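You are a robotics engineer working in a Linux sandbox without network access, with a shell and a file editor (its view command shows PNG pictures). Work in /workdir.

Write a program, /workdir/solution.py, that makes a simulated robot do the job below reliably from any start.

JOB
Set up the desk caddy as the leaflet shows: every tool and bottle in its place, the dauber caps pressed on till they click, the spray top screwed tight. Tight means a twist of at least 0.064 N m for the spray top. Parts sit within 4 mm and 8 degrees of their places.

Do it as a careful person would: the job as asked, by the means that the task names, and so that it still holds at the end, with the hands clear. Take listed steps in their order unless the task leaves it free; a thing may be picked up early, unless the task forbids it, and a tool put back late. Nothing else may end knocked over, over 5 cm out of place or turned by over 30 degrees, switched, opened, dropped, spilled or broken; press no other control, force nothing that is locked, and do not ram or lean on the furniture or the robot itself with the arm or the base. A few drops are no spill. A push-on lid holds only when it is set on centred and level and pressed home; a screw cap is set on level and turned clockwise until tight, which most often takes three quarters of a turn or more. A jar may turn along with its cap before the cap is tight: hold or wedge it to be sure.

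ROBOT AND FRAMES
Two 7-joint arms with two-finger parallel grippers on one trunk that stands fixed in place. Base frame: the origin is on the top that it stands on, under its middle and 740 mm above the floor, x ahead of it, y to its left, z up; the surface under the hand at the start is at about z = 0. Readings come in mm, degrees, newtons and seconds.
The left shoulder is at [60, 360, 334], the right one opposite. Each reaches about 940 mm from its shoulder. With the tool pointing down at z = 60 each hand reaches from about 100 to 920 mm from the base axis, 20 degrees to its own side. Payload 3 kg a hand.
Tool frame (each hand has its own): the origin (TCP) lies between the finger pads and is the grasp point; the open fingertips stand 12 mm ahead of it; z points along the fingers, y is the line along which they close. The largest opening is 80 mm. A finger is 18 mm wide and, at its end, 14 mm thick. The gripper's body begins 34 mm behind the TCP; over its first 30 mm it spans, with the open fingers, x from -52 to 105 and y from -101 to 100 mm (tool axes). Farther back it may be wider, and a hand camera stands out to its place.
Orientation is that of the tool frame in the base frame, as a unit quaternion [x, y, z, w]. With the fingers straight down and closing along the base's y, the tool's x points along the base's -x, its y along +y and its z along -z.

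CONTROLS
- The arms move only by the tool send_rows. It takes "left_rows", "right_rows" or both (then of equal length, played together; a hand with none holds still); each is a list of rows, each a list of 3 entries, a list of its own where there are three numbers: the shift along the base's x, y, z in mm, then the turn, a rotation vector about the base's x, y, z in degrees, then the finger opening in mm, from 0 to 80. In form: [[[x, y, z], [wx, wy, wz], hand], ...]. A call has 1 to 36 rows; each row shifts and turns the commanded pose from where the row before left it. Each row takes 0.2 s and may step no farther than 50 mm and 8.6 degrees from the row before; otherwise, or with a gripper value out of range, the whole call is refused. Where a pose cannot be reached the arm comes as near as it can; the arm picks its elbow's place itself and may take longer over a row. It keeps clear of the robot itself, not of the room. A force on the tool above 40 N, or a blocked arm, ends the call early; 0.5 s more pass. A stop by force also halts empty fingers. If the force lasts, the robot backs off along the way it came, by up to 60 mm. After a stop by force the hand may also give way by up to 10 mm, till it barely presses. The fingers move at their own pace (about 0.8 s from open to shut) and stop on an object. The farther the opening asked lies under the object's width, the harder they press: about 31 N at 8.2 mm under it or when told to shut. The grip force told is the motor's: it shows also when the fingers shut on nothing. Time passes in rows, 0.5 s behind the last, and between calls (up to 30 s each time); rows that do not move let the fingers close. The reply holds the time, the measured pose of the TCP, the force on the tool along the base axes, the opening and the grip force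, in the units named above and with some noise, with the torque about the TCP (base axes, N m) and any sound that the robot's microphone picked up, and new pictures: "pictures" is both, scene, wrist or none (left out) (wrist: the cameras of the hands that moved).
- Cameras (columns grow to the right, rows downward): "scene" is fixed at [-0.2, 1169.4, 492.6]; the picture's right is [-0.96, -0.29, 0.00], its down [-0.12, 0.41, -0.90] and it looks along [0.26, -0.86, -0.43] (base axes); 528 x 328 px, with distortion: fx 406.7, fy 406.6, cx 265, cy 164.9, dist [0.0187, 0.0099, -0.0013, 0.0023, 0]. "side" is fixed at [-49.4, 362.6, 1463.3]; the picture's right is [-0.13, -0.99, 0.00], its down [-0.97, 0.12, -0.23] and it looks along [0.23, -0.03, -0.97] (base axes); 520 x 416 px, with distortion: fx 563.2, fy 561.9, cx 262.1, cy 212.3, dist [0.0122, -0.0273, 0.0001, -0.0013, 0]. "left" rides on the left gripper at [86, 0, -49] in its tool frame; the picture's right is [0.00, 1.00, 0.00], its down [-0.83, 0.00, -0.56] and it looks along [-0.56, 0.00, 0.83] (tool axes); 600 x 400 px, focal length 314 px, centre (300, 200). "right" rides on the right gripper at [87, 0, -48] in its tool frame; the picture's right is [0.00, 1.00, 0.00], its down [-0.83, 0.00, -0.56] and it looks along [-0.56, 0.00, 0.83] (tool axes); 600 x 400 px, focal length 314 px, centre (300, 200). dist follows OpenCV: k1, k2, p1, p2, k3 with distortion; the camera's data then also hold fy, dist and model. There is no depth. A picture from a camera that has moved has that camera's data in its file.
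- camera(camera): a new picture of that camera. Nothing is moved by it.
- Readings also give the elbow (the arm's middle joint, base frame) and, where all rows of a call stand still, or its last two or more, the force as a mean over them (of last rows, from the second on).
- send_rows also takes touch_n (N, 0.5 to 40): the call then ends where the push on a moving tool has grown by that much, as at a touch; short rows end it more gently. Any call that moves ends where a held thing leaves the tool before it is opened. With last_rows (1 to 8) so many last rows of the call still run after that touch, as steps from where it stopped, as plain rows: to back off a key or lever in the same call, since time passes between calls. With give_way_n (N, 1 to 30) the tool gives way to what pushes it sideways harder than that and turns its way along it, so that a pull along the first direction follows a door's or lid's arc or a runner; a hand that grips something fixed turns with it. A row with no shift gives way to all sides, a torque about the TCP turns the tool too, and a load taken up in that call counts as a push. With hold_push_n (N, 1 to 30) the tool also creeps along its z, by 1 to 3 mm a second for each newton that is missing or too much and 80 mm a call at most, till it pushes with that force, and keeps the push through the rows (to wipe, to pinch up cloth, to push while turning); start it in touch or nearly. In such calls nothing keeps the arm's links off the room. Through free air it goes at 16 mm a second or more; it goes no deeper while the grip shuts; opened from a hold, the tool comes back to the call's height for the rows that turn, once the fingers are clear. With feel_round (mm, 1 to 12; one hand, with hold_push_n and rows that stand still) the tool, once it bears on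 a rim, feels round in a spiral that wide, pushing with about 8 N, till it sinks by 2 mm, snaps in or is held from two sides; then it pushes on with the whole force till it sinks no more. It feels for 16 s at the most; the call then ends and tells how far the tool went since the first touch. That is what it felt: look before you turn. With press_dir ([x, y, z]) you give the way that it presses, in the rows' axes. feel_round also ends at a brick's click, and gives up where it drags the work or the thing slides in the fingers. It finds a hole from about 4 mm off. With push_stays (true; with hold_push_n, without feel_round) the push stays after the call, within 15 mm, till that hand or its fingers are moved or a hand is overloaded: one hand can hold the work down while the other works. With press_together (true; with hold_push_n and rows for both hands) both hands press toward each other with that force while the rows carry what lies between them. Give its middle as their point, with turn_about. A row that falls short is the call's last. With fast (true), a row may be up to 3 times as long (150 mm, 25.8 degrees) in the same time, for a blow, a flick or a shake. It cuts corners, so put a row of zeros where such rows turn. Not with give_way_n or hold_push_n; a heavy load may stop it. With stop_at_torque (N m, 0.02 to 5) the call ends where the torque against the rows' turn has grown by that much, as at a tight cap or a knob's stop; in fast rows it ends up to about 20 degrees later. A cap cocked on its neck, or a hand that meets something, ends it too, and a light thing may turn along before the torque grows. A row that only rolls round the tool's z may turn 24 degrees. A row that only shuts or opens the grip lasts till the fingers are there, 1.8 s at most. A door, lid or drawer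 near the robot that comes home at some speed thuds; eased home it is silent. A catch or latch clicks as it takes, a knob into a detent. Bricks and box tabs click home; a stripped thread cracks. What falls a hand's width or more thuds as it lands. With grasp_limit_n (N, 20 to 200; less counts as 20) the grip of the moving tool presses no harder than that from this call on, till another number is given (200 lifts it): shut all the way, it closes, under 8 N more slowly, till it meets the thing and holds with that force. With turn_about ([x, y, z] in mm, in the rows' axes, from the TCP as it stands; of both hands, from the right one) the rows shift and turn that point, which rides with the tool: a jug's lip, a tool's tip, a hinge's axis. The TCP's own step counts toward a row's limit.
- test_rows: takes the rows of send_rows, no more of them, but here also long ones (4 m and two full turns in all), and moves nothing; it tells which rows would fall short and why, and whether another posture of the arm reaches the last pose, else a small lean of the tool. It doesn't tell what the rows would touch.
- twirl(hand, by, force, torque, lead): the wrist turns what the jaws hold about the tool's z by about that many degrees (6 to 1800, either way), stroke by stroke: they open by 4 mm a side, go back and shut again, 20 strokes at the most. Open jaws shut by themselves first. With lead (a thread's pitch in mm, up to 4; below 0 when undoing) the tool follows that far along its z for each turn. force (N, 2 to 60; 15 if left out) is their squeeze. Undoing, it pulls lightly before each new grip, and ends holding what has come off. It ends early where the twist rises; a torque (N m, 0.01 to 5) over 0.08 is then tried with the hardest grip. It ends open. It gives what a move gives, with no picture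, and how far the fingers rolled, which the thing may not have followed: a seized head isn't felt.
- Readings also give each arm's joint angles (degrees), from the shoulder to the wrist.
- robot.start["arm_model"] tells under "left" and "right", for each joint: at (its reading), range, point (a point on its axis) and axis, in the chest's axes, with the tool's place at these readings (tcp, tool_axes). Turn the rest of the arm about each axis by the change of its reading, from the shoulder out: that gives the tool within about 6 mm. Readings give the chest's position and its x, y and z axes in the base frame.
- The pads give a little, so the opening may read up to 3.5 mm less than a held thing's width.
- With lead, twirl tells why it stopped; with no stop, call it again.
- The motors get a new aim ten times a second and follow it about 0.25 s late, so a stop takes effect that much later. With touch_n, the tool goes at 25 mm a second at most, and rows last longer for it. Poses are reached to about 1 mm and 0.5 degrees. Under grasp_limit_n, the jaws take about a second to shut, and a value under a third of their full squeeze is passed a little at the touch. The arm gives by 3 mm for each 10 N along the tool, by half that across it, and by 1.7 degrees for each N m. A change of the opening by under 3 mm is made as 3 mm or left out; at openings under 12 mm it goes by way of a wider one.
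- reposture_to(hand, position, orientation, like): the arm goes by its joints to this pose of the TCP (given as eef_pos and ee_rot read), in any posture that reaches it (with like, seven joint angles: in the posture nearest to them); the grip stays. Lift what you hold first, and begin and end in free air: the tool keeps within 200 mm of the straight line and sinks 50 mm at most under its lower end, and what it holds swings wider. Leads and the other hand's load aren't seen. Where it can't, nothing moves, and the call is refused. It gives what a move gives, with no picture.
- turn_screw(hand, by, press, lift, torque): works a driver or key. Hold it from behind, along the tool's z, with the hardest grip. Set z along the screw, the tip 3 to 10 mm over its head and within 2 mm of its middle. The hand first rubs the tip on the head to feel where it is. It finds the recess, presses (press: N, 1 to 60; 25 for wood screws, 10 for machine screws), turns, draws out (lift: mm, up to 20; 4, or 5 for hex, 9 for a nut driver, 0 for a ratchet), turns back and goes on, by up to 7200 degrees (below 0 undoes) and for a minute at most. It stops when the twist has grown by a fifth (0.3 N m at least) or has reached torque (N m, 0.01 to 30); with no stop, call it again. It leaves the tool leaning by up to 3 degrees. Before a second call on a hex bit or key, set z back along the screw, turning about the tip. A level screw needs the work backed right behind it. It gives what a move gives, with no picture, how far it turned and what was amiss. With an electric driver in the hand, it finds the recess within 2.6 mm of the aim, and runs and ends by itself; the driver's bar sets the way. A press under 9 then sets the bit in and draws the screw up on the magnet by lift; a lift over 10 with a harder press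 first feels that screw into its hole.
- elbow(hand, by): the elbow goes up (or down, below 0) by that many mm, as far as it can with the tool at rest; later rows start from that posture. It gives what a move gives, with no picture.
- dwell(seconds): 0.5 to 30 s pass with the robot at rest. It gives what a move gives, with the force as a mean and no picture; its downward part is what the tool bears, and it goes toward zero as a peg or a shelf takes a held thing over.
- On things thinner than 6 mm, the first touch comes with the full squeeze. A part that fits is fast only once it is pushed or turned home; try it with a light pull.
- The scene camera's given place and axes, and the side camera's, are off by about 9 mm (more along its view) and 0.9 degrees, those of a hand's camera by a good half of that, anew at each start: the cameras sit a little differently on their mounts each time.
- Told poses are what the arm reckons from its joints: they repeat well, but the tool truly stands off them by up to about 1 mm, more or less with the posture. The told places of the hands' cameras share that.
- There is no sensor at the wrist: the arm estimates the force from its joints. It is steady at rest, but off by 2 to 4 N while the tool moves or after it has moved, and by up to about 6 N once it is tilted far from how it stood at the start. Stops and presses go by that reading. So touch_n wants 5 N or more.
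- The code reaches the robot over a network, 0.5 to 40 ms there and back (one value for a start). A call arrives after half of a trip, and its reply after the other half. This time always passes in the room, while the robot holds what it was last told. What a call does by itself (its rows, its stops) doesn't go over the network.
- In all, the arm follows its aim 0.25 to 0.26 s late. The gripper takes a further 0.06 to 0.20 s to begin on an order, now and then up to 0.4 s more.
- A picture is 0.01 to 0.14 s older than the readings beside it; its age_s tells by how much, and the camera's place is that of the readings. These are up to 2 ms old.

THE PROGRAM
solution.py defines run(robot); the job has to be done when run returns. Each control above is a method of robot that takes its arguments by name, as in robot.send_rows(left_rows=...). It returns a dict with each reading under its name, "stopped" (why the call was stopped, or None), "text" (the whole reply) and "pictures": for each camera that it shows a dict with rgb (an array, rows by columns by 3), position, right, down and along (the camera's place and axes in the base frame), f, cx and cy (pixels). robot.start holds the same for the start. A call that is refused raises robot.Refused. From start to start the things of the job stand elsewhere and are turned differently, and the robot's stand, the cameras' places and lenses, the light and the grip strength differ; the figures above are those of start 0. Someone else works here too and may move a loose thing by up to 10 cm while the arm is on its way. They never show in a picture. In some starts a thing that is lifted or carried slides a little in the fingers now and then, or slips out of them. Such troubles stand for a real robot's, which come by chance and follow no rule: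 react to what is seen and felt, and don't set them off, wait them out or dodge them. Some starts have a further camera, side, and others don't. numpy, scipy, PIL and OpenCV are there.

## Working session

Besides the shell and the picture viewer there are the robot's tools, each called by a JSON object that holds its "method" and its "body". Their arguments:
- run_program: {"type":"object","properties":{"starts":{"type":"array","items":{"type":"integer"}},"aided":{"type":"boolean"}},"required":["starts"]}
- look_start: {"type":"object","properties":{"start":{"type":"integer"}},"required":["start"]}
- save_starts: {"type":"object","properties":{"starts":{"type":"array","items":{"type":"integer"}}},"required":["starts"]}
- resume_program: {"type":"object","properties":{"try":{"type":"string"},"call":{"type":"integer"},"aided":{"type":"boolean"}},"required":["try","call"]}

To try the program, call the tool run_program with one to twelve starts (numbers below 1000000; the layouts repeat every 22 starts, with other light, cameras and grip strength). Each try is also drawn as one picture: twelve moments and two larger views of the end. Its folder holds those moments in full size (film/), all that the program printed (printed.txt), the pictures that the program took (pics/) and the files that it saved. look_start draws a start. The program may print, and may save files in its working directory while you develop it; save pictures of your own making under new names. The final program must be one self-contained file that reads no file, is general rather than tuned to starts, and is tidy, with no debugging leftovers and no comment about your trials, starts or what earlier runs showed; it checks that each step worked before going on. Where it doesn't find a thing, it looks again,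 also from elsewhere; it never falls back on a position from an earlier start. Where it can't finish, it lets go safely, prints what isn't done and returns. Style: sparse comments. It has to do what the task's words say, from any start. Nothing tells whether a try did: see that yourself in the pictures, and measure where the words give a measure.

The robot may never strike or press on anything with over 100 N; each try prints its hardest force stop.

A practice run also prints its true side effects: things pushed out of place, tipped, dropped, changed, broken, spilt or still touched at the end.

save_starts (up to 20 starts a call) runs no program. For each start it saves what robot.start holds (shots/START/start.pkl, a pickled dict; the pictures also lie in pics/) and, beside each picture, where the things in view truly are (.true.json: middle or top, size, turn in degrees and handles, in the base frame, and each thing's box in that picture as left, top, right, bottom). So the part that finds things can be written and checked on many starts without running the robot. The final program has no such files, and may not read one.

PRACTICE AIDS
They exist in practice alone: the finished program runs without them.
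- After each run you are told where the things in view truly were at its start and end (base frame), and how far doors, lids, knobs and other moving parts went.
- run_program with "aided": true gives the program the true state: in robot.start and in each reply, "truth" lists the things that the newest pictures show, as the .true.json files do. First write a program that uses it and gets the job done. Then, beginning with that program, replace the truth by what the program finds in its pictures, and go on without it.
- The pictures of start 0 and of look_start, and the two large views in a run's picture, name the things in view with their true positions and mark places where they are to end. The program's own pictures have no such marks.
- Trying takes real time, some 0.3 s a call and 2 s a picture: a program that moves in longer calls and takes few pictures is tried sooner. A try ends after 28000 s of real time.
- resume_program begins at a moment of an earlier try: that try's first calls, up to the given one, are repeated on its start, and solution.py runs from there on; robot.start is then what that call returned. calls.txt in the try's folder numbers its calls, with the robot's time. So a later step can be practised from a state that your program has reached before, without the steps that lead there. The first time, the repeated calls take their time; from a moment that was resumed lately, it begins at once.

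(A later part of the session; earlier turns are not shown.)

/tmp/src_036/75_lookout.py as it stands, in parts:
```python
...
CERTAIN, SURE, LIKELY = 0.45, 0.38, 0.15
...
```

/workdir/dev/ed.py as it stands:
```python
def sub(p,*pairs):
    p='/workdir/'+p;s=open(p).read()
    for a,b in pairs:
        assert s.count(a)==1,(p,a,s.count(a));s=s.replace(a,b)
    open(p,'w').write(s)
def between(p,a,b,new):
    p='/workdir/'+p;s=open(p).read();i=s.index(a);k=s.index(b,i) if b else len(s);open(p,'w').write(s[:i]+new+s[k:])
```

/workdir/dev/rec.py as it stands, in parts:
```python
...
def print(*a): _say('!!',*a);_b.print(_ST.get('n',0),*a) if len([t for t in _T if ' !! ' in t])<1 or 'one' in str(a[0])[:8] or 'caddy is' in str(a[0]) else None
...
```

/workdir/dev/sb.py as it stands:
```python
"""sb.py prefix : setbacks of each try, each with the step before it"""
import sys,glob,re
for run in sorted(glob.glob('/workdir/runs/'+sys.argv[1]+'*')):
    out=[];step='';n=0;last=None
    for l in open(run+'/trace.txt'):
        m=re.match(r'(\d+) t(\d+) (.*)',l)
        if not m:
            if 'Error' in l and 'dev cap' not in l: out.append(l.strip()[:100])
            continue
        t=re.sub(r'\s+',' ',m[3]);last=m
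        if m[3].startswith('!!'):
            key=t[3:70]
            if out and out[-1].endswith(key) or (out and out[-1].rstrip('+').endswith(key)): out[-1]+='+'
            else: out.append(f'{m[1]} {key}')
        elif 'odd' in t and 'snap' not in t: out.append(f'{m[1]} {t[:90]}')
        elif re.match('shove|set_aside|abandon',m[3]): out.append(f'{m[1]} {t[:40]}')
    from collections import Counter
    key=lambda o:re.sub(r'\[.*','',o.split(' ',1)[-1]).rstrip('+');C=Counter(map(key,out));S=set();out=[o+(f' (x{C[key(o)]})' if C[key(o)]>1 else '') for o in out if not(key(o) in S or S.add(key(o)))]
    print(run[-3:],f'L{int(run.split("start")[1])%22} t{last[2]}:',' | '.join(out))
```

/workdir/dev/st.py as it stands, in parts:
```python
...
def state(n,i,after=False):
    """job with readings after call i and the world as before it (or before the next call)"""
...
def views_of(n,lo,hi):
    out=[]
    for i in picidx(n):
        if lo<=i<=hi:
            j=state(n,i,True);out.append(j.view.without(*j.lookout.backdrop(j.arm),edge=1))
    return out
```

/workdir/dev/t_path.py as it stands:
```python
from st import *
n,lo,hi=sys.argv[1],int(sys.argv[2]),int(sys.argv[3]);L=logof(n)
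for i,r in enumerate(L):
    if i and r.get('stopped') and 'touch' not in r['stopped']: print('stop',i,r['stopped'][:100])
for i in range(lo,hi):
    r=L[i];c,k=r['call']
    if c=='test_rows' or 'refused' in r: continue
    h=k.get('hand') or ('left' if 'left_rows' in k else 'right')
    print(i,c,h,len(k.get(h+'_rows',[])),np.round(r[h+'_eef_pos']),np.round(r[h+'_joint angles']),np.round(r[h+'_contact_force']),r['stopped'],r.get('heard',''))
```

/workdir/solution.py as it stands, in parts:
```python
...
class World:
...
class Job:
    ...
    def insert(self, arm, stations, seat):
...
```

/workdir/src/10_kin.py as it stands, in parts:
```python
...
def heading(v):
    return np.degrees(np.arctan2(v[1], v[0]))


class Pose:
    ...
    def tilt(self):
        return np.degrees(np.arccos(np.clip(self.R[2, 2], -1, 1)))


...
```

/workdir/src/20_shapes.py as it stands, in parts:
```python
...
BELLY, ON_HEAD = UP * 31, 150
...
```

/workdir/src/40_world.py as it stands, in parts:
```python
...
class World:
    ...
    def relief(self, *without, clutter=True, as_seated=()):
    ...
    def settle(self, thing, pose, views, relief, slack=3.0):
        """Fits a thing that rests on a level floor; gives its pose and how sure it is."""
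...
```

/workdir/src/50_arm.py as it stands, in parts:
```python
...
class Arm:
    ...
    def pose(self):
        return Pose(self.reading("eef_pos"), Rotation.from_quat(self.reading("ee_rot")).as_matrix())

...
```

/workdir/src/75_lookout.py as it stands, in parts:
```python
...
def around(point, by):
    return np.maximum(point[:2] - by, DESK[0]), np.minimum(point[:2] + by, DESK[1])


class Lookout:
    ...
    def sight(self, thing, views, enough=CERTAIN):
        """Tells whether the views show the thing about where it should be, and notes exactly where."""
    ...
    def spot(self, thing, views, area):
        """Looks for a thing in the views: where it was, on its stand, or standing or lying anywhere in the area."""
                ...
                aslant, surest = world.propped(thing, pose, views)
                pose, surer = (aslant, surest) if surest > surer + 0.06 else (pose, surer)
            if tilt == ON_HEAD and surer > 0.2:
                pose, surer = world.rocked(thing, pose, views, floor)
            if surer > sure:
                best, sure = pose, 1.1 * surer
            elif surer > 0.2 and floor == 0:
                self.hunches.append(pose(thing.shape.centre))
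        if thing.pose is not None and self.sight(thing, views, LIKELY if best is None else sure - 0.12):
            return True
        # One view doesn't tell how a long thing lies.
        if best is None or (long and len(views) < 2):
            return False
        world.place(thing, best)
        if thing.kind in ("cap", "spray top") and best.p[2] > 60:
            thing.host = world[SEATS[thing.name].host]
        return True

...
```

```bash
cd /workdir && awk '$1>=620 && $1<=720' runs/053_start594/trace.txt | cut -c1-140 | grep -v "travel\|None 0.00\|feel" | head -70; grep -n "dome" runs/053_start589/trace.txt | cut -c1-140 | grep -v "find" | head -20
```

```text
630 t1024   sight dome brush [-0.3 -1.2  0. ] 0.0 0.41
630 t1024   find dome brush [183.9 209.4   0. ] y0.0 t0 0.45
630 t1024   find dome brush [186.9 180.2  16.9] y-171.4 t72 0.59
630 t1024   find dome brush [215.8 199.3  46.9] y-145.0 t72 0.13
630 t1024   find dome brush [196.3 213.2  20. ] y0.0 t0 0.08
630 t1024   find dome brush [194.5 179.8  36.9] y-165.3 t72 0.47
630 t1024   find dome brush [186.8 208.7  14. ] y0.0 t0 0.36
630 t1024   find dome brush [204.4 186.2  30.9] y-139.3 t72 0.53
630 t1024   find dome brush [227.2 203.1  22.9] y-113.6 t72 0.11
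630 t1024   sight dome brush [-0.3 -1.2  0. ] 0.0 0.41
630 t1024 !! dome brush: it isn't where it was
631 t1026 seek dome brush
637 t1041   sight dome brush [-0.3 -1.1  0. ] -0.5 0.21
637 t1041   find dome brush [184.1 209.8   0. ] y-0.0 t0 0.60
637 t1041   find dome brush [181.2 183.3  16.9] y175.5 t72 0.41
637 t1041   find dome brush [198.5 218.5  30. ] y0.0 t0 0.23
637 t1041   find dome brush [176.4 235.6  46.9] y24.9 t72 0.26
637 t1041   find dome brush [188.3 209.8  20. ] y0.0 t0 0.30
637 t1041   find dome brush [212.  229.9  36.9] y-53.6 t72 0.30
637 t1041   find dome brush [187.8 210.2  14. ] y0.0 t0 0.35
637 t1041   find dome brush [214.5 227.4  30.9] y-62.4 t72 0.36
637 t1041   find dome brush [186.9 212.7   6. ] y-0.0 t0 0.59
637 t1041   find dome brush [213.2 228.8  22.9] y-28.1 t72 0.16
637 t1041   sight dome brush [-0.3 -1.1  0. ] -0.5 0.21
637 t1041   seek [184.1 209.8   0. ] y-0.0 t0
637 t1041 take dome brush left s40 b60 y0 c9.4 at [184.1 209.8   0. ] y-0.0 t0
640 t1054   sight dome brush [-0.1 -0.7  0. ] 0.0 0.40
640 t1054   find dome brush [184.  209.1   0. ] y0.0 t0 0.45
640 t1054   find dome brush [191.  181.1  16.9] y-163.3 t72 0.53
640 t1054   find dome brush [218.  204.8  46.9] y-100.2 t72 0.28
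640 t1054   find dome brush [208.1 187.4  36.9] y-130.8 t72 0.40
640 t1054   find dome brush [186.8 209.2  14. ] y0.0 t0 0.29
640 t1054   find dome brush [212.7 196.6  30.9] y-113.6 t72 0.33
640 t1054   find dome brush [184.8 210.6   6. ] y0.0 t0 0.38
640 t1054   find dome brush [207.2 191.9  22.9] y-129.0 t72 0.38
640 t1054   sight dome brush [-0.1 -0.7  0. ] 0.0 0.40
640 t1054 !! dome brush: it isn't where it was
641 t1056 seek dome brush
647 t1068   sight dome brush [0.2 1.2 0. ] -2.2 0.20
647 t1068   find dome brush [184.  210.1   0. ] y0.0 t0 0.68
647 t1068   find dome brush [156.9 238.9  16.9] y38.1 t72 0.44
647 t1068   find dome brush [214.  196.6  30. ] y-0.0 t0 0.17
647 t1068   find dome brush [202.5 236.   46.9] y-19.5 t72 0.26
647 t1068   find dome brush [204. 202.  20.] y0.0 t0 0.27
647 t1068   find dome brush [207.  183.9  36.9] y-139.6 t72 0.31
647 t1068   find dome brush [199.6 203.9  14. ] y0.0 t0 0.36
647 t1068   find dome brush [211.2 227.9  30.9] y-52.4 t72 0.38
647 t1068   find dome brush [186.  208.7   6. ] y-0.0 t0 0.52
647 t1068   find dome brush [196.7 183.7  22.9] y-153.7 t72 0.43
647 t1068   sight dome brush [0.2 1.2 0. ] -2.2 0.20
647 t1068   seek [184.  210.1   0. ] y0.0 t0
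647 t1068 take dome brush left s40 b60 y0 c9.4 at [184.  210.1   0. ] y0.0 t0
650 t1078   sight dome brush [-0.1 -0.3  0. ] 0.0 0.37
650 t1078   find dome brush [184.  209.6   0. ] y0.0 t0 0.44
650 t1078   find dome brush [180.1 180.   16.9] y175.1 t72 0.57
650 t1078   find dome brush [221.  201.6  36.9] y-110.0 t72 0.17
650 t1078   find dome brush [203.9 186.1  30.9] y-143.3 t72 0.45
650 t1078   find dome brush [201.5 211.3   6. ] y0.0 t0 0.06
650 t1078   sight dome brush [-0.1 -0.3  0. ] 0.0 0.37
650 t1078 !! dome brush: it isn't where it was
651 t1080 seek dome brush
657 t1094   sight dome brush [0.8 2.2 0. ] -1.0 0.42
657 t1094   find dome brush [184.3 210.5   0. ] y0.0 t0 0.63
657 t1094   find dome brush [184.3 182.6  16.9] y-176.9 t72 0.46
657 t1094   find dome brush [193.8 221.4  30. ] y0.0 t0 0.19
657 t1094   find dome brush [296.1 382.2  46.9] y-94.2 t72 0.13
657 t1094   find dome brush [189.5 212.3  20. ] y-0.0 t0 0.30
657 t1094   find dome brush [217.4 212.4  36.9] y-84.6 t72 0.30
657 t1094   find dome brush [191.3 220.6  14. ] y0.0 t0 0.39
657 t1094   find dome brush [213.3 197.4  30.9] y-112.8 t72 0.35
422:593 t1018 take dome brush left s38 b0 y0 c7.9 at [138.3 131.5   0. ] y0.0 t0
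424:600 t1028   sight dome brush [ 0.6 -0.6  0. ] -0.0 0.45
435:600 t1028   sight dome brush [ 0.6 -0.6  0. ] -0.0 0.45
438:604 t1035 insert dome brush left s38 b0 y-30 c4.4
448:629 t1082 !! dome brush: it won't go in
449:629 t1082 insert dome brush left s38 b-0 y-30 c4.3
458:659 t1128   sight dome brush [ 0.7 -0.2  0. ] 0.0 0.40
459:659 t1128 seek dome brush
462:670 t1144   sight dome brush [-1.1  0.7  0. ] 0.0 0.66
```

```bash
cd /workdir && export OMP_NUM_THREADS=1 && cat > dev/t_dome6.py <<'E'
from st import *
for n,I in (('053_start594',(630,640,650)),('053_start604',(643,675,755,774,792,806,820,833,847,860,873,911))):
  for i in I:
    V=views_of(n,i,i);j=state(n,i,False);W=j.world;t=W['dome brush'];p0=t.pose
    s=W.settle(t,t.pose,V,W.relief(t,clutter=False))[1]
    f=j.lookout.spot(t,V,around(t.centre,120))
    print(n,i,f'believed t{p0.tilt():.0f} {s:.2f} ->',f,np.round(t.pose(BELLY)-p0(BELLY)),f't{t.pose.tilt():.0f} y{heading(t.pose.R[:,2]):.0f}',flush=True)
n='053_start604'
for lo,hi in ((661,666),(747,752),(766,771),(780,785),(798,803),(812,817),(834,844)):
    V=views_of(n,lo,hi);j=state(n,hi,False);W=j.world;t=W['dome brush'];t.pose=None
    f=j.lookout.spot(t,V,around(np.array([270.,-10]),190))
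    print(lo,f,np.round(t.pose(BELLY)),f't{t.pose.tilt():.0f} y{heading(t.pose.R[:,2]):.0f}',flush=True)
E
time python dev/t_dome6.py
```

```text
053_start594 630 believed t0 0.41 -> True [-2. -2. -4.] t72 y60
053_start594 640 believed t0 0.40 -> True [-0. -1.  0.] t0 y0
053_start594 650 believed t0 0.37 -> True [-0. -0.  0.] t0 y0
053_start604 643 believed t0 0.55 -> True [ 0. -0.  0.] t0 y0
053_start604 675 believed t0 0.33 -> True [-0. -1. -5.] t180 y-90
053_start604 755 believed t0 0.15 -> True [-1.  2.  0.] t0 y0
053_start604 774 believed t0 0.20 -> True [-4. -1. -4.] t135 y-172
053_start604 792 believed t0 0.16 -> True [-5.  1. -4.] t135 y155
053_start604 806 believed t0 0.26 -> True [-5.  1. -4.] t135 y-153
053_start604 820 believed t0 0.16 -> True [-2. -2.  0.] t0 y0
053_start604 833 believed t0 0.26 -> True [-10.  -1.  -4.] t72 y-178
053_start604 847 believed t72 0.26 -> True [2. 0. 0.] t150 y-166
053_start604 860 believed t72 0.55 -> True [-2. -0.  0.] t72 y-160
053_start604 873 believed t0 0.45 -> True [-1. -1.  0.] t0 y0
053_start604 911 believed t72 0.42 -> True [-2. -0.  0.] t72 y-0
661 True [322. -10.  26.] t180 y-90
747 True [232. -14.  27.] t150 y-154
766 True [231. -20.  27.] t150 y-148
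780 True [222. -18.  27.] t150 y-174
798 True [218. -16.  27.] t150 y154
812 True [215. -18.  27.] t150 y-158
834 True [211. -20.  27.] t150 y-162
real	0m51.574s
user	0m51.221s
sys	0m0.360s
```

```bash
cd /workdir && export OMP_NUM_THREADS=1 && python - <<'E'
import sys; sys.path.insert(0,'dev')
from ed import *
sub('src/75_lookout.py',
('''        if thing.pose is not None and self.sight(thing, views, LIKELY if best is None else sure - 0.12):
            return True
''','''        enough = LIKELY if best is None else sure - 0.12
        if thing.kind == "dome brush" and len(views) < 2:
            enough = min(enough, 0.34)
        if thing.pose is not None and self.sight(thing, views, enough):
            return True
'''))
E
python dev/build.py dev && python -c "import ast;ast.parse(open('solution.py').read())" && cat dev/build.py
```

```text
"""build.py final | dev [extra files...]"""
import sys,glob
mode=sys.argv[1];extra=sys.argv[2:]
parts=[open(p).read() for p in sorted(glob.glob('/workdir/src/*.py'))+extra]
if mode!='final': parts.append(open('/workdir/dev/rec.py').read().replace('HOOKS',open('/workdir/dev/hooks.py').read()))
open('/workdir/solution.py','w').write('\n\n'.join(p.strip('\n')+'\n' for p in parts))
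```

{"method": "run_program", "body": {"starts": [604,626,608,612,613]}}

```text
start 604: the program ran to its end; ended at 1859 s after 1069 calls; force stops 0; side effects: none; picture: runs/054_start604/film.png
truly, at the start (base frame, mm): desk caddy middle [253.0, 280.0, 15.0], turned -90.0 degrees; spotted cup middle [395.0, 358.0, 39.0], turned -67.0 degrees; dome brush middle [21.0, 97.0, 28.0], turned -47.0 degrees; caddy divider middle [371.0, 220.0, 44.0], turned -88.0 degrees; pocket ruler middle [214.0, 558.0, 16.0], turned -154.0 degrees; paper creaser middle [289.0, 606.0, 17.0], turned -154.0 degrees; black dauber middle [234.0, -87.0, 39.0], turned 2.0 degrees; teal dauber middle [375.0, -45.0, 39.0], turned 100.0 degrees; pink dauber middle [122.0, 228.0, 39.0], turned -27.0 degrees; spritz bottle middle [195.0, -23.0, 40.0], turned -86.0 degrees; mini mister middle [376.0, 10.0, 41.0], turned -153.0 degrees; stamp scrubber middle [134.0, 152.0, 31.0], turned -41.0 degrees; mop brush middle [177.0, 532.0, 20.0], turned -154.0 degrees; glue pen middle [249.0, 591.0, 20.0], turned -154.0 degrees; detail brush middle [333.0, 619.0, 19.0], turned -154.0 degrees; dauber cap middle [278.0, 94.0, 10.0], turned -6.0 degrees
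truly, at the end (base frame, mm): desk caddy middle [254.0, 282.0, 15.0], turned -91.0 degrees; spotted cup middle [291.0, 386.0, 45.0], turned -90.0 degrees; dome brush middle [211.0, 390.0, 34.0], turned -33.0 degrees; caddy divider middle [254.0, 302.0, 46.0], turned -1.0 degrees; pocket ruler middle [197.0, 335.0, 81.0], turned -91.0 degrees; paper creaser middle [230.0, 334.0, 71.0], turned -91.0 degrees; black dauber middle [295.0, 266.0, 45.0], turned -179.0 degrees; teal dauber middle [295.0, 216.0, 45.0], turned 99.0 degrees; pink dauber middle [294.0, 166.0, 45.0], turned -73.0 degrees; spritz bottle middle [213.0, 267.0, 46.0], turned -78.0 degrees; mini mister middle [213.0, 217.0, 47.0], turned -154.0 degrees; stamp scrubber middle [212.0, 166.0, 37.0], turned -101.0 degrees; mop brush middle [305.0, 366.0, 94.0], turned -139.0 degrees; glue pen middle [278.0, 365.0, 73.0], turned 92.0 degrees; detail brush middle [291.0, 389.0, 85.0], turned 128.0 degrees; dauber cap middle [295.0, 216.0, 80.0], turned -7.0 degrees
1069 The caddy is set up.

start 626: the program ran to its end; ended at 2031 s after 1198 calls; force stops 0; side effects: none; picture: runs/054_start626/film.png
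truly, at the start (base frame, mm): desk caddy middle [253.0, 280.0, 15.0], turned -90.0 degrees; spotted cup middle [395.0, 358.0, 39.0], turned -67.0 degrees; dome brush middle [21.0, 97.0, 28.0], turned -47.0 degrees; caddy divider middle [371.0, 220.0, 44.0], turned -88.0 degrees; pocket ruler middle [214.0, 558.0, 16.0], turned -154.0 degrees; paper creaser middle [289.0, 606.0, 17.0], turned -154.0 degrees; black dauber middle [234.0, -87.0, 39.0], turned 2.0 degrees; teal dauber middle [375.0, -45.0, 39.0], turned 100.0 degrees; pink dauber middle [122.0, 228.0, 39.0], turned -27.0 degrees; spritz bottle middle [195.0, -23.0, 40.0], turned -86.0 degrees; mini mister middle [376.0, 10.0, 41.0], turned -153.0 degrees; stamp scrubber middle [134.0, 152.0, 31.0], turned -41.0 degrees; mop brush middle [177.0, 532.0, 20.0], turned -154.0 degrees; glue pen middle [249.0, 591.0, 20.0], turned -154.0 degrees; detail brush middle [333.0, 619.0, 19.0], turned -154.0 degrees; dauber cap middle [278.0, 94.0, 10.0], turned -6.0 degrees
truly, at the end (base frame, mm): desk caddy middle [254.0, 283.0, 15.0], turned -91.0 degrees; spotted cup middle [291.0, 386.0, 45.0], turned -92.0 degrees; dome brush middle [212.0, 390.0, 34.0], turned -17.0 degrees; caddy divider middle [253.0, 303.0, 46.0], turned -1.0 degrees; pocket ruler middle [193.0, 336.0, 81.0], turned -91.0 degrees; paper creaser middle [230.0, 335.0, 71.0], turned -91.0 degrees; black dauber middle [296.0, 267.0, 45.0], turned -166.0 degrees; teal dauber middle [295.0, 217.0, 45.0], turned 98.0 degrees; pink dauber middle [294.0, 166.0, 45.0], turned -74.0 degrees; spritz bottle middle [214.0, 268.0, 46.0], turned -25.0 degrees; mini mister middle [213.0, 218.0, 47.0], turned -169.0 degrees; stamp scrubber middle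 [214.0, 167.0, 37.0], turned -72.0 degrees; mop brush middle [303.0, 365.0, 94.0], turned -62.0 degrees; glue pen middle [277.0, 367.0, 73.0], turned 75.0 degrees; detail brush middle [291.0, 389.0, 85.0], turned 126.0 degrees; dauber cap middle [295.0, 217.0, 80.0], turned -10.0 degrees
1198 The caddy is set up.

start 608: the program ran to its end; ended at 2001 s after 1094 calls; force stops 0; side effects: none; picture: runs/054_start608/film.png
truly, at the start (base frame, mm): desk caddy middle [313.0, 327.0, 15.0], turned -89.0 degrees; spotted cup middle [520.0, 654.0, 39.0], turned -123.0 degrees; dome brush middle [424.0, 39.0, 28.0], turned -85.0 degrees; caddy divider middle [441.0, 180.0, 44.0], turned -99.0 degrees; pocket ruler middle [255.0, 639.0, 16.0], turned 170.0 degrees; paper creaser middle [343.0, 635.0, 17.0], turned 170.0 degrees; black dauber middle [506.0, -19.0, 39.0], turned 178.0 degrees; teal dauber middle [454.0, 388.0, 39.0], turned 74.0 degrees; pink dauber middle [224.0, 23.0, 39.0], turned 102.0 degrees; spritz bottle middle [86.0, 136.0, 40.0], turned -17.0 degrees; mini mister middle [269.0, -43.0, 41.0], turned 163.0 degrees; stamp scrubber middle [180.0, 208.0, 31.0], turned 60.0 degrees; mop brush middle [209.0, 640.0, 20.0], turned 170.0 degrees; glue pen middle [301.0, 646.0, 20.0], turned 170.0 degrees; detail brush middle [386.0, 620.0, 19.0], turned 170.0 degrees; dauber cap middle [214.0, 130.0, 10.0], turned 2.0 degrees
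truly, at the end (base frame, mm): desk caddy middle [310.0, 328.0, 15.0], turned -90.0 degrees; spotted cup middle [345.0, 432.0, 45.0], turned -89.0 degrees; dome brush middle [267.0, 437.0, 34.0], turned 160.0 degrees; caddy divider middle [310.0, 348.0, 46.0], turned -180.0 degrees; pocket ruler middle [250.0, 380.0, 81.0], turned -90.0 degrees; paper creaser middle [286.0, 380.0, 71.0], turned -90.0 degrees; black dauber middle [353.0, 312.0, 45.0], turned -73.0 degrees; teal dauber middle [353.0, 263.0, 45.0], turned 88.0 degrees; pink dauber middle [354.0, 212.0, 45.0], turned 73.0 degrees; spritz bottle middle [269.0, 311.0, 46.0], turned 56.0 degrees; mini mister middle [269.0, 262.0, 47.0], turned 101.0 degrees; stamp scrubber middle [271.0, 211.0, 37.0], turned 31.0 degrees; mop brush middle [359.0, 413.0, 94.0], turned 77.0 degrees; glue pen middle [333.0, 412.0, 73.0], turned 93.0 degrees; detail brush middle [346.0, 433.0, 85.0], turned 134.0 degrees; dauber cap middle [353.0, 312.0, 80.0], turned 123.0 degrees
1094 The caddy is set up.

start 612: the program ran to its end; ended at 1939 s after 1050 calls; force stops 0; side effects: none; picture: runs/054_start612/film.png
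truly, at the start (base frame, mm): desk caddy middle [304.0, 313.0, 15.0], turned -87.0 degrees; spotted cup middle [539.0, 633.0, 39.0], turned -136.0 degrees; dome brush middle [539.0, 26.0, 28.0], turned 30.0 degrees; caddy divider middle [451.0, 279.0, 44.0], turned -92.0 degrees; pocket ruler middle [234.0, 579.0, 16.0], turned 170.0 degrees; paper creaser middle [323.0, 574.0, 17.0], turned 170.0 degrees; black dauber middle [388.0, 45.0, 39.0], turned 94.0 degrees; teal dauber middle [122.0, 118.0, 39.0], turned 105.0 degrees; pink dauber middle [321.0, 79.0, 39.0], turned -37.0 degrees; spritz bottle middle [257.0, 34.0, 40.0], turned 39.0 degrees; mini mister middle [537.0, -53.0, 41.0], turned -94.0 degrees; stamp scrubber middle [331.0, -51.0, 31.0], turned 176.0 degrees; mop brush middle [189.0, 580.0, 20.0], turned 170.0 degrees; glue pen middle [281.0, 585.0, 20.0], turned 170.0 degrees; detail brush middle [366.0, 559.0, 19.0], turned 170.0 degrees; dauber cap middle [454.0, 119.0, 10.0], turned -12.0 degrees
truly, at the end (base frame, mm): desk caddy middle [306.0, 316.0, 15.0], turned -87.0 degrees; spotted cup middle [337.0, 421.0, 45.0], turned -88.0 degrees; dome brush middle [259.0, 423.0, 34.0], turned 168.0 degrees; caddy divider middle [305.0, 336.0, 46.0], turned 3.0 degrees; pocket ruler middle [246.0, 365.0, 81.0], turned -87.0 degrees; paper creaser middle [279.0, 367.0, 71.0], turned -88.0 degrees; black dauber middle [348.0, 303.0, 45.0], turned -80.0 degrees; teal dauber middle [351.0, 251.0, 45.0], turned 139.0 degrees; pink dauber middle [353.0, 203.0, 45.0], turned 156.0 degrees; spritz bottle middle [267.0, 298.0, 46.0], turned 163.0 degrees; mini mister middle [269.0, 249.0, 47.0], turned -91.0 degrees; stamp scrubber middle [272.0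, 199.0, 37.0], turned -16.0 degrees; mop brush middle [350.0, 401.0, 94.0], turned -72.0 degrees; glue pen middle [325.0, 401.0, 73.0], turned 94.0 degrees; detail brush middle [337.0, 424.0, 85.0], turned 100.0 degrees; dauber cap middle [348.0, 303.0, 80.0], turned -116.0 degrees
1050 The caddy is set up.

start 613: the program ran to its end; ended at 1719 s after 945 calls; force stops 0; side effects: none; picture: runs/054_start613/film.png
truly, at the start (base frame, mm): desk caddy middle [316.0, 442.0, 15.0], turned -85.0 degrees; spotted cup middle [470.0, 539.0, 39.0], turned 3.0 degrees; dome brush middle [489.0, 221.0, 28.0], turned -89.0 degrees; caddy divider middle [459.0, 385.0, 44.0], turned -91.0 degrees; pocket ruler middle [224.0, 726.0, 16.0], turned 171.0 degrees; paper creaser middle [313.0, 723.0, 17.0], turned 171.0 degrees; black dauber middle [272.0, 61.0, 39.0], turned 46.0 degrees; teal dauber middle [325.0, 140.0, 39.0], turned 111.0 degrees; pink dauber middle [436.0, 129.0, 39.0], turned 134.0 degrees; spritz bottle middle [288.0, 252.0, 40.0], turned 27.0 degrees; mini mister middle [610.0, 157.0, 41.0], turned -51.0 degrees; stamp scrubber middle [639.0, 269.0, 31.0], turned -1.0 degrees; mop brush middle [179.0, 725.0, 20.0], turned 171.0 degrees; glue pen middle [271.0, 733.0, 20.0], turned 171.0 degrees; detail brush middle [356.0, 708.0, 19.0], turned 171.0 degrees; dauber cap middle [160.0, 243.0, 10.0], turned -12.0 degrees
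truly, at the end (base frame, mm): desk caddy middle [316.0, 442.0, 15.0], turned -85.0 degrees; spotted cup middle [344.0, 549.0, 45.0], turned -84.0 degrees; dome brush middle [265.0, 545.0, 34.0], turned 5.0 degrees; caddy divider middle [314.0, 462.0, 46.0], turned 5.0 degrees; pocket ruler middle [252.0, 489.0, 81.0], turned -85.0 degrees; paper creaser middle [288.0, 491.0, 71.0], turned -85.0 degrees; black dauber middle [360.0, 430.0, 45.0], turned 65.0 degrees; teal dauber middle [364.0, 380.0, 45.0], turned 165.0 degrees; pink dauber middle [369.0, 330.0, 45.0], turned 158.0 degrees; spritz bottle middle [277.0, 422.0, 46.0], turned 73.0 degrees; mini mister middle [282.0, 374.0, 47.0], turned 29.0 degrees; stamp scrubber middle [286.0, 323.0, 37.0], turned 49.0 degrees; mop brush middle [358.0, 530.0, 94.0], turned 63.0 degrees; glue pen middle [332.0, 527.0, 73.0], turned -173.0 degrees; detail brush middle [344.0, 552.0, 85.0], turned 132.0 degrees; dauber cap middle [364.0, 380.0, 80.0], turned -40.0 degrees
945 The caddy is set up.
```

```bash
cd /workdir && export OMP_NUM_THREADS=1 && python dev/sb.py 054 2>&1 | cut -c1-220 | head -80; for d in runs/054_*; do echo $d; cat $d/printed.txt | cut -c1-150 | tail -8; done
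```

```text
604 L10 t1859: 1069 The caddy is set up.
608 L14 t2001: 65 set_aside spray top | 342 mister: it slipped out of the right hand | 497 spray top: it doesn't feel tight | 773 dome brush: it won't go in | 1094 The caddy is set up.
612 L18 t1939: 68 set_aside spray top | 153 black dauber: it slipped out of the right hand+ | 599 cup: it isn't where it was | 932 ruler: it won't go in | 1050 The caddy is set up.
613 L19 t1719: 69 set_aside spray top | 945 The caddy is set up.
626 L10 t2031: 1198 The caddy is set up.
runs/054_start604
1069 The caddy is set up.
runs/054_start608
1094 The caddy is set up.
runs/054_start612
1050 The caddy is set up.
runs/054_start613
945 The caddy is set up.
runs/054_start626
1198 The caddy is set up.
```

```bash
cd /workdir && mkdir -p dev/good054 && cp src/*.py dev/good054/ && python dev/build.py final && python -m py_compile solution.py && wc -l solution.py && grep -nE "open\(|pickle|truth|imwrite|CAP_T|trace" solution.py | grep -v retrace; grep -n "print(" solution.py
```

```text
2857 solution.py
2766:                print(f"{thing.name}: {setback}")
2826:                print(f"Looking round: {setback}")
2854:        print(f"Stopped: {setback}")
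2857:    print("Not done: " + ", ".join(left) if left else "The caddy is set up.")
```

{"method": "run_program", "body": {"starts": [641]}}

```text
start 641: the program ran to its end; ended at 1580 s after 947 calls; force stops 0; side effects: none; picture: runs/055_start641/film.png
truly, at the start (base frame, mm): desk caddy middle [323.0, 143.0, 15.0], turned -95.0 degrees; spotted cup middle [598.0, 391.0, 39.0], turned 138.0 degrees; dome brush middle [304.0, -95.0, 28.0], turned 55.0 degrees; caddy divider middle [470.0, 20.0, 44.0], turned -97.0 degrees; pocket ruler middle [366.0, 443.0, 16.0], turned 165.0 degrees; paper creaser middle [454.0, 430.0, 17.0], turned 165.0 degrees; black dauber middle [487.0, -236.0, 39.0], turned 23.0 degrees; teal dauber middle [184.0, -18.0, 39.0], turned 93.0 degrees; pink dauber middle [448.0, -145.0, 39.0], turned 163.0 degrees; spritz bottle middle [68.0, -160.0, 40.0], turned 94.0 degrees; mini mister middle [215.0, -125.0, 41.0], turned 42.0 degrees; stamp scrubber middle [253.0, -212.0, 31.0], turned 161.0 degrees; mop brush middle [321.0, 447.0, 20.0], turned 165.0 degrees; glue pen middle [413.0, 445.0, 20.0], turned 165.0 degrees; detail brush middle [496.0, 411.0, 19.0], turned 165.0 degrees; dauber cap middle [157.0, 168.0, 10.0], turned 170.0 degrees
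truly, at the end (base frame, mm): desk caddy middle [323.0, 144.0, 15.0], turned -95.0 degrees; spotted cup middle [368.0, 243.0, 45.0], turned -96.0 degrees; dome brush middle [291.0, 256.0, 34.0], turned -100.0 degrees; caddy divider middle [325.0, 164.0, 46.0], turned 175.0 degrees; pocket ruler middle [269.0, 201.0, 81.0], turned -95.0 degrees; paper creaser middle [304.0, 198.0, 71.0], turned -95.0 degrees; black dauber middle [363.0, 125.0, 45.0], turned 108.0 degrees; teal dauber middle [360.0, 74.0, 45.0], turned 28.0 degrees; pink dauber middle [355.0, 24.0, 45.0], turned 80.0 degrees; spritz bottle middle [281.0, 132.0, 46.0], turned -169.0 degrees; mini mister middle [278.0, 82.0, 47.0], turned 36.0 degrees; stamp scrubber middle [273.0, 31.0, 37.0], turned -86.0 degrees; mop brush middle [379.0, 221.0, 94.0], turned 72.0 degrees; glue pen middle [354.0, 225.0, 73.0], turned 130.0 degrees; detail brush middle [369.0, 245.0, 85.0], turned 122.0 degrees; dauber cap middle [363.0, 125.0, 80.0], turned 150.0 degrees
cup: it isn't where it was
The caddy is set up.
```

```bash
cd /workdir && ls runs/055_start641 && awk '$1>=400 && $1<=640' runs/054_start608/trace.txt | grep -i "screw\|spray\|!!" | cut -c1-200 | grep -v "find\|travel"
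```

```text
calls.txt
film
film.png
pics
printed.txt
solution.py
422 t768 take spray top left s14 b-90 y0 c44.7 at [454.1 764.5  15. ] y168.9 t105
433 t786   sight spray top [-1.9  0.8  0. ] -1.8 0.49
437 t792 put_down spray top left [200.   76.4  15. ] y0.0 t105
443 t836   sight spray top [-5.7  0.5  0. ] 0.7 0.61
443 t836 take spray top left s18 b-60 y0 c31.1 at [193.8  76.4  15. ] y0.7 t105
446 t845   sight spray top [ 0.1 -0.3  0. ] 0.4 0.45
450 t850 put_down spray top left [200.  60.   0.] y180.0 t0
457 t897   sight spray top [-1. -9.  0.] -0.0 0.28
457 t897   sight spray top [-1. -9.  0.] -0.0 0.28
457 t897 take spray top right s22 b0 y0 c6.0 at [199.   48.2   0. ] y-0.0 t0
473 t923   sight spray top [ 0.7 -1.   0. ] -0.0 0.50
477 t928 insert spray top right s21 b0 y-225 c2.3
487 t944 screw 
497 t955   sight spray top [-1.4 -2.2  0. ] 0.0 0.38
497 t955 !! spray top: it doesn't feel tight
500 t973   sight spray top [-2.2  2.9  0. ] -0.0 0.29
500 t973   sight spray top [-2.2  2.9  0. ] -0.0 0.29
503 t978 screw 
```

View /workdir/runs/055_start641/film.png

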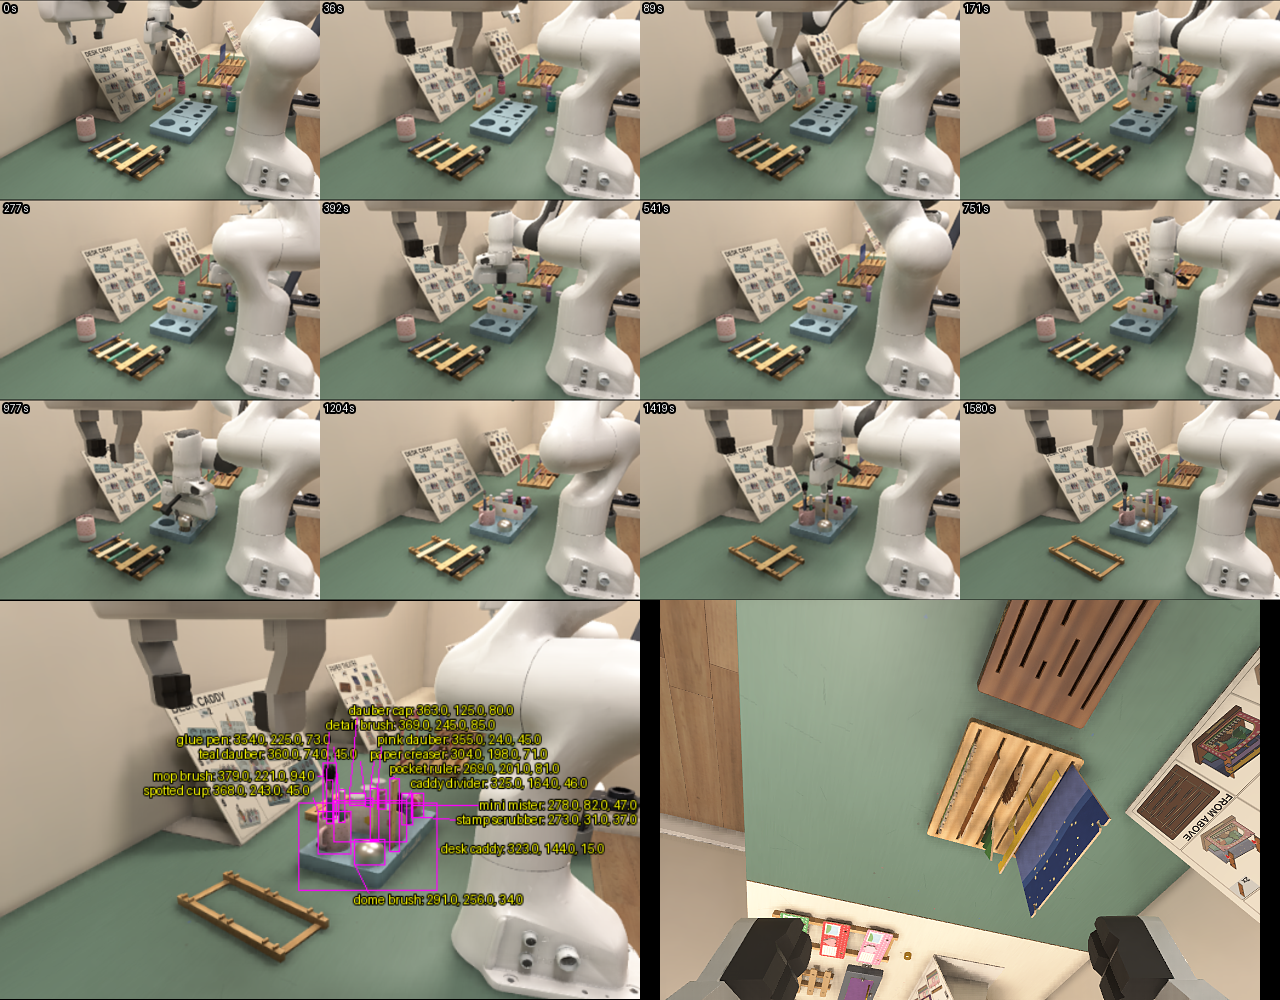

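```bash
cd /workdir && export OMP_NUM_THREADS=1 && grep -H "screw (" runs/054_*/trace.txt | cut -c1-200; cat dev/t_tw.py; python dev/t_path.py 054_start608 484 512 | grep -v "^stop" | cut -c1-170
```

```text
runs/054_start604/trace.txt:588 t908   screw (True, array([0.06, 0.07, 0.11, 0.1 , 0.08, 0.11, 0.21, 0.17]))
runs/054_start608/trace.txt:715 t1192   screw (True, array([0.03, 0.01, 0.06, 0.01, 0.04, 0.06, 0.12, 0.08, 0.2 ]))
runs/054_start612/trace.txt:562 t984   screw (True, array([-0.21, -0.14, -0.17, -0.17, -0.15, -0.16, -0.06, -0.06]))
runs/054_start613/trace.txt:606 t1067   screw (True, array([-0.22, -0.23, -0.26, -0.18, -0.3 , -0.23, -0.11, -0.1 ]))
runs/054_start626/trace.txt:724 t1094   screw (True, array([-0.02,  0.  , -0.05, -0.04, -0.04, -0.07,  0.08,  0.11,  0.  ]))
from st import *
import st,re
runs=[os.path.basename(r) for b in sys.argv[1:] for r in sorted(glob.glob('../runs/'+b+'_start*'))]
W,H=400,150;sheet=np.full((H*((len(runs)+3)//4),W*4,3),255,np.uint8)
for k,n in enumerate(runs):
    L=logof(n);tw=[];heard=[]
    for i,r in enumerate(L):
        if r.get('heard'): heard.append(str(r['heard']))
    for i in range(1,len(L)):
        for h in HANDS:
            a,b=L[i-1].get(h+'_ee_rot'),L[i].get(h+'_ee_rot')
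            if a is None or b is None: continue
            d=twist(Rotation.from_quat(b).as_matrix()@Rotation.from_quat(a).as_matrix().T)
            if -22<d<-8 and L[i][h+'_contact_force'][2]>8 and 18<L[i][h+'_width']<25: tw.append((L[i][h+'_wrist_torque'][2],L[i][h+'_contact_force'][2],L[i][h+'_eef_pos'][2]))
    tw=np.array(tw);x0,y0=(k%4)*W,(k//4)*H
    base=tw[:26,0].mean()
    cv2.line(sheet,(x0,y0+110),(x0+W-10,y0+110),(0,0,0));cv2.line(sheet,(x0,y0+110-19),(x0+W-10,y0+110-19),(0,160,0))
    for i,(t,f,z) in enumerate(tw):
        cv2.circle(sheet,(x0+5+int(i*3.2),y0+110-int((t-base)*300)),2,(255,0,0),-1)
        cv2.circle(sheet,(x0+5+int(i*3.2),y0+20-int((z+0.3*f-tw[0,2]-0.3*tw[0,1])*8)),1,(0,0,255),-1)
    H_=' '.join(heard)
    cv2.putText(sheet,f"{n[-3:]} n{len(tw)} r{tw[-8:,0].mean()-base:.2f} snap{H_.count('snap')} crack{H_.count('crack')}",(x0+150,y0+145),0,0.45,(0,0,0))
    st._LC.clear()
cv2.imwrite('../view/a.png',sheet)
484 send_rows right 17 [273. 310. 131.] [  65.   41.    8.   90.   -7.   50. -104.] [-3. -1. -2.] None 
485 send_rows right 2 [272. 310. 131.] [  65.   41.    8.   90.   -7.   50. -104.] [-3. -1. -2.] None 
486 send_rows right 17 [274. 310. 102.] [  67.   44.    7.   89.   -7.   48. -105.] [-3.  2. -1.] None 
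487 send_rows right 5 [274. 310. 100.] [  67.   44.    7.   89.   -6.   48. -105.] [-2.  1.  0.] stopped in row 5 (right hand): the force on the tool changed by as much a
488 send_rows right 2 [274. 310. 100.] [  67.   44.    7.   89.   -6.   48. -105.] [-2.  1.  2.] None 
489 send_rows right 2 [274. 310. 100.] [  67.   44.    7.   89.   -6.   48. -105.] [-2. -1.  6.] None 
490 send_rows right 2 [274. 310. 100.] [  67.   44.    7.   89.   -7.   48. -105.] [-2. -1.  8.] None 
491 send_rows right 2 [275. 311. 100.] [  67.   44.    7.   89.   -7.   48. -105.] [-2. -1. 11.] None 
492 send_rows right 2 [275. 311. 100.] [  67.   44.    7.   89.   -7.   48. -105.] [-2. -1. 12.] None 
493 send_rows right 2 [275. 311. 100.] [  67.   44.    7.   89.   -7.   48. -105.] [-2. -1. 12.] None 
494 send_rows right 2 [275. 312. 100.] [  67.   44.    7.   89.   -7.   48. -105.] [-2. -2. 14.] None 
495 send_rows right 2 [275. 311. 100.] [  66.   44.    7.   89.   -7.   47. -105.] [-2.  1.  5.] None 
496 send_rows right 1 [275. 311. 100.] [  66.   44.    7.   89.   -7.   47. -105.] [-1.  2. -0.] None 
497 send_rows right 5 [274. 310. 137.] [  66.   40.    8.   89.   -6.   51. -105.] [-2.  2. -1.] None 
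499 send_rows right 16 [272. 308. 127.] [ 68.  39.   4.  94.   6.  45. -70.] [-2.  1. -0.] None 
500 send_rows right 2 [272. 308. 128.] [ 68.  39.   4.  94.   6.  45. -70.] [-2.  1. -0.] None 
502 send_rows right 9 [270. 311.  95.] [ 68.  43.   4.  93.   6.  42. -70.] [-2.  2.  0.] None 
503 send_rows right 1 [270. 311.  94.] [ 68.  43.   4.  93.   6.  42. -69.] [-2.  3.  1.] None 
510 send_rows right 2 [270. 311.  94.] [ 68.  43.   4.  92.   6.  42. -69.] [-3.  2.  4.] None 
511 send_rows right 2 [271. 311.  94.] [ 68.  43.   4.  92.   6.  42. -69.] [-3.  1.  6.] None 
```

```bash
cd /workdir && head -c 1500 runs/055_start641/calls.txt; echo ...; grep -ci "snap\|click" runs/055_start641/calls.txt; sed -n 640,650p runs/055_start641/calls.txt | cut -c1-260; ls runs/055_start641/pics | tail -12; ls runs/055_start641/film
```

```text
1 0.8 s send_rows
2 2.4 s send_rows
3 4.7 s reposture_to
4 8.4 s reposture_to
5 11.1 s reposture_to
6 12.8 s send_rows
7 14.2 s reposture_to
8 15.1 s send_rows
9 16.5 s reposture_to
10 17.4 s send_rows
11 19.0 s reposture_to
12 20.0 s send_rows
13 21.8 s reposture_to
14 22.7 s send_rows
15 24.3 s reposture_to
16 25.2 s send_rows
17 27.2 s reposture_to
18 28.1 s send_rows
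19 29.6 s reposture_to
20 30.5 s send_rows
21 32.1 s reposture_to
22 34.2 s reposture_to
23 35.2 s send_rows
24 36.4 s reposture_to
25 37.3 s send_rows
26 39.3 s reposture_to
27 41.0 s send_rows
28 42.7 s reposture_to
29 43.7 s send_rows
30 45.5 s reposture_to
31 46.4 s send_rows
32 48.0 s reposture_to
33 48.9 s send_rows
34 50.9 s reposture_to
35 51.8 s send_rows
36 53.2 s reposture_to
37 54.1 s send_rows
38 56.0 s reposture_to
39 76.0 s test_rows
40 76.7 s send_rows
41 79.5 s reposture_to
42 82.3 s reposture_to
43 82.3 s test_rows
44 83.3 s send_rows
45 84.2 s send_rows
46 85.3 s test_rows
47 89.0 s send_rows
48 89.9 s send_rows
49 92.6 s test_rows
50 93.5 s send_rows
51 96.0 s reposture_to
52 99.0 s reposture_to
53 99.1 s test_rows
54 99.8 s send_rows
55 100.5 s test_rows
56 101.2 s send_rows
57 104.5 s reposture_to
58 104.5 s test_rows
59 105.5 s send_rows
60 106.4 s send_rows
61 107.5 s test_rows
62 113.6 s send_rows
63 114.5 s send_rows
64 144.5 s test_rows
65 145.7 s send_rows
66 149.5 s reposture_to
67 149.6 s test_rows
68 150.3 s send_rows
69 150.6 s test_rows
70 151.3 s send_rows
71 152.6 s send_row...
0
640 1028.4 s send_rows
641 1030.1 s send_rows
642 1030.7 s test_rows
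643 1038.4 s send_rows
644 1039.8 s send_rows
645 1040.7 s send_rows
646 1044.9 s send_rows
647 1047.2 s send_rows
648 1048.1 s send_rows
649 1049.6 s send_rows
650 1051.4 s test_rows
974_left.json
974_left.png
977_left.json
977_left.png
987_right.json
987_right.png
990_right.json
990_right.png
993_right.json
993_right.png
997_right.json
997_right.png
00_0s.png
01_36s.png
02_89s.png
03_171s.png
04_277s.png
05_392s.png
06_541s.png
07_751s.png
08_977s.png
09_1204s.png
10_1419s.png
11_1580s.png
```

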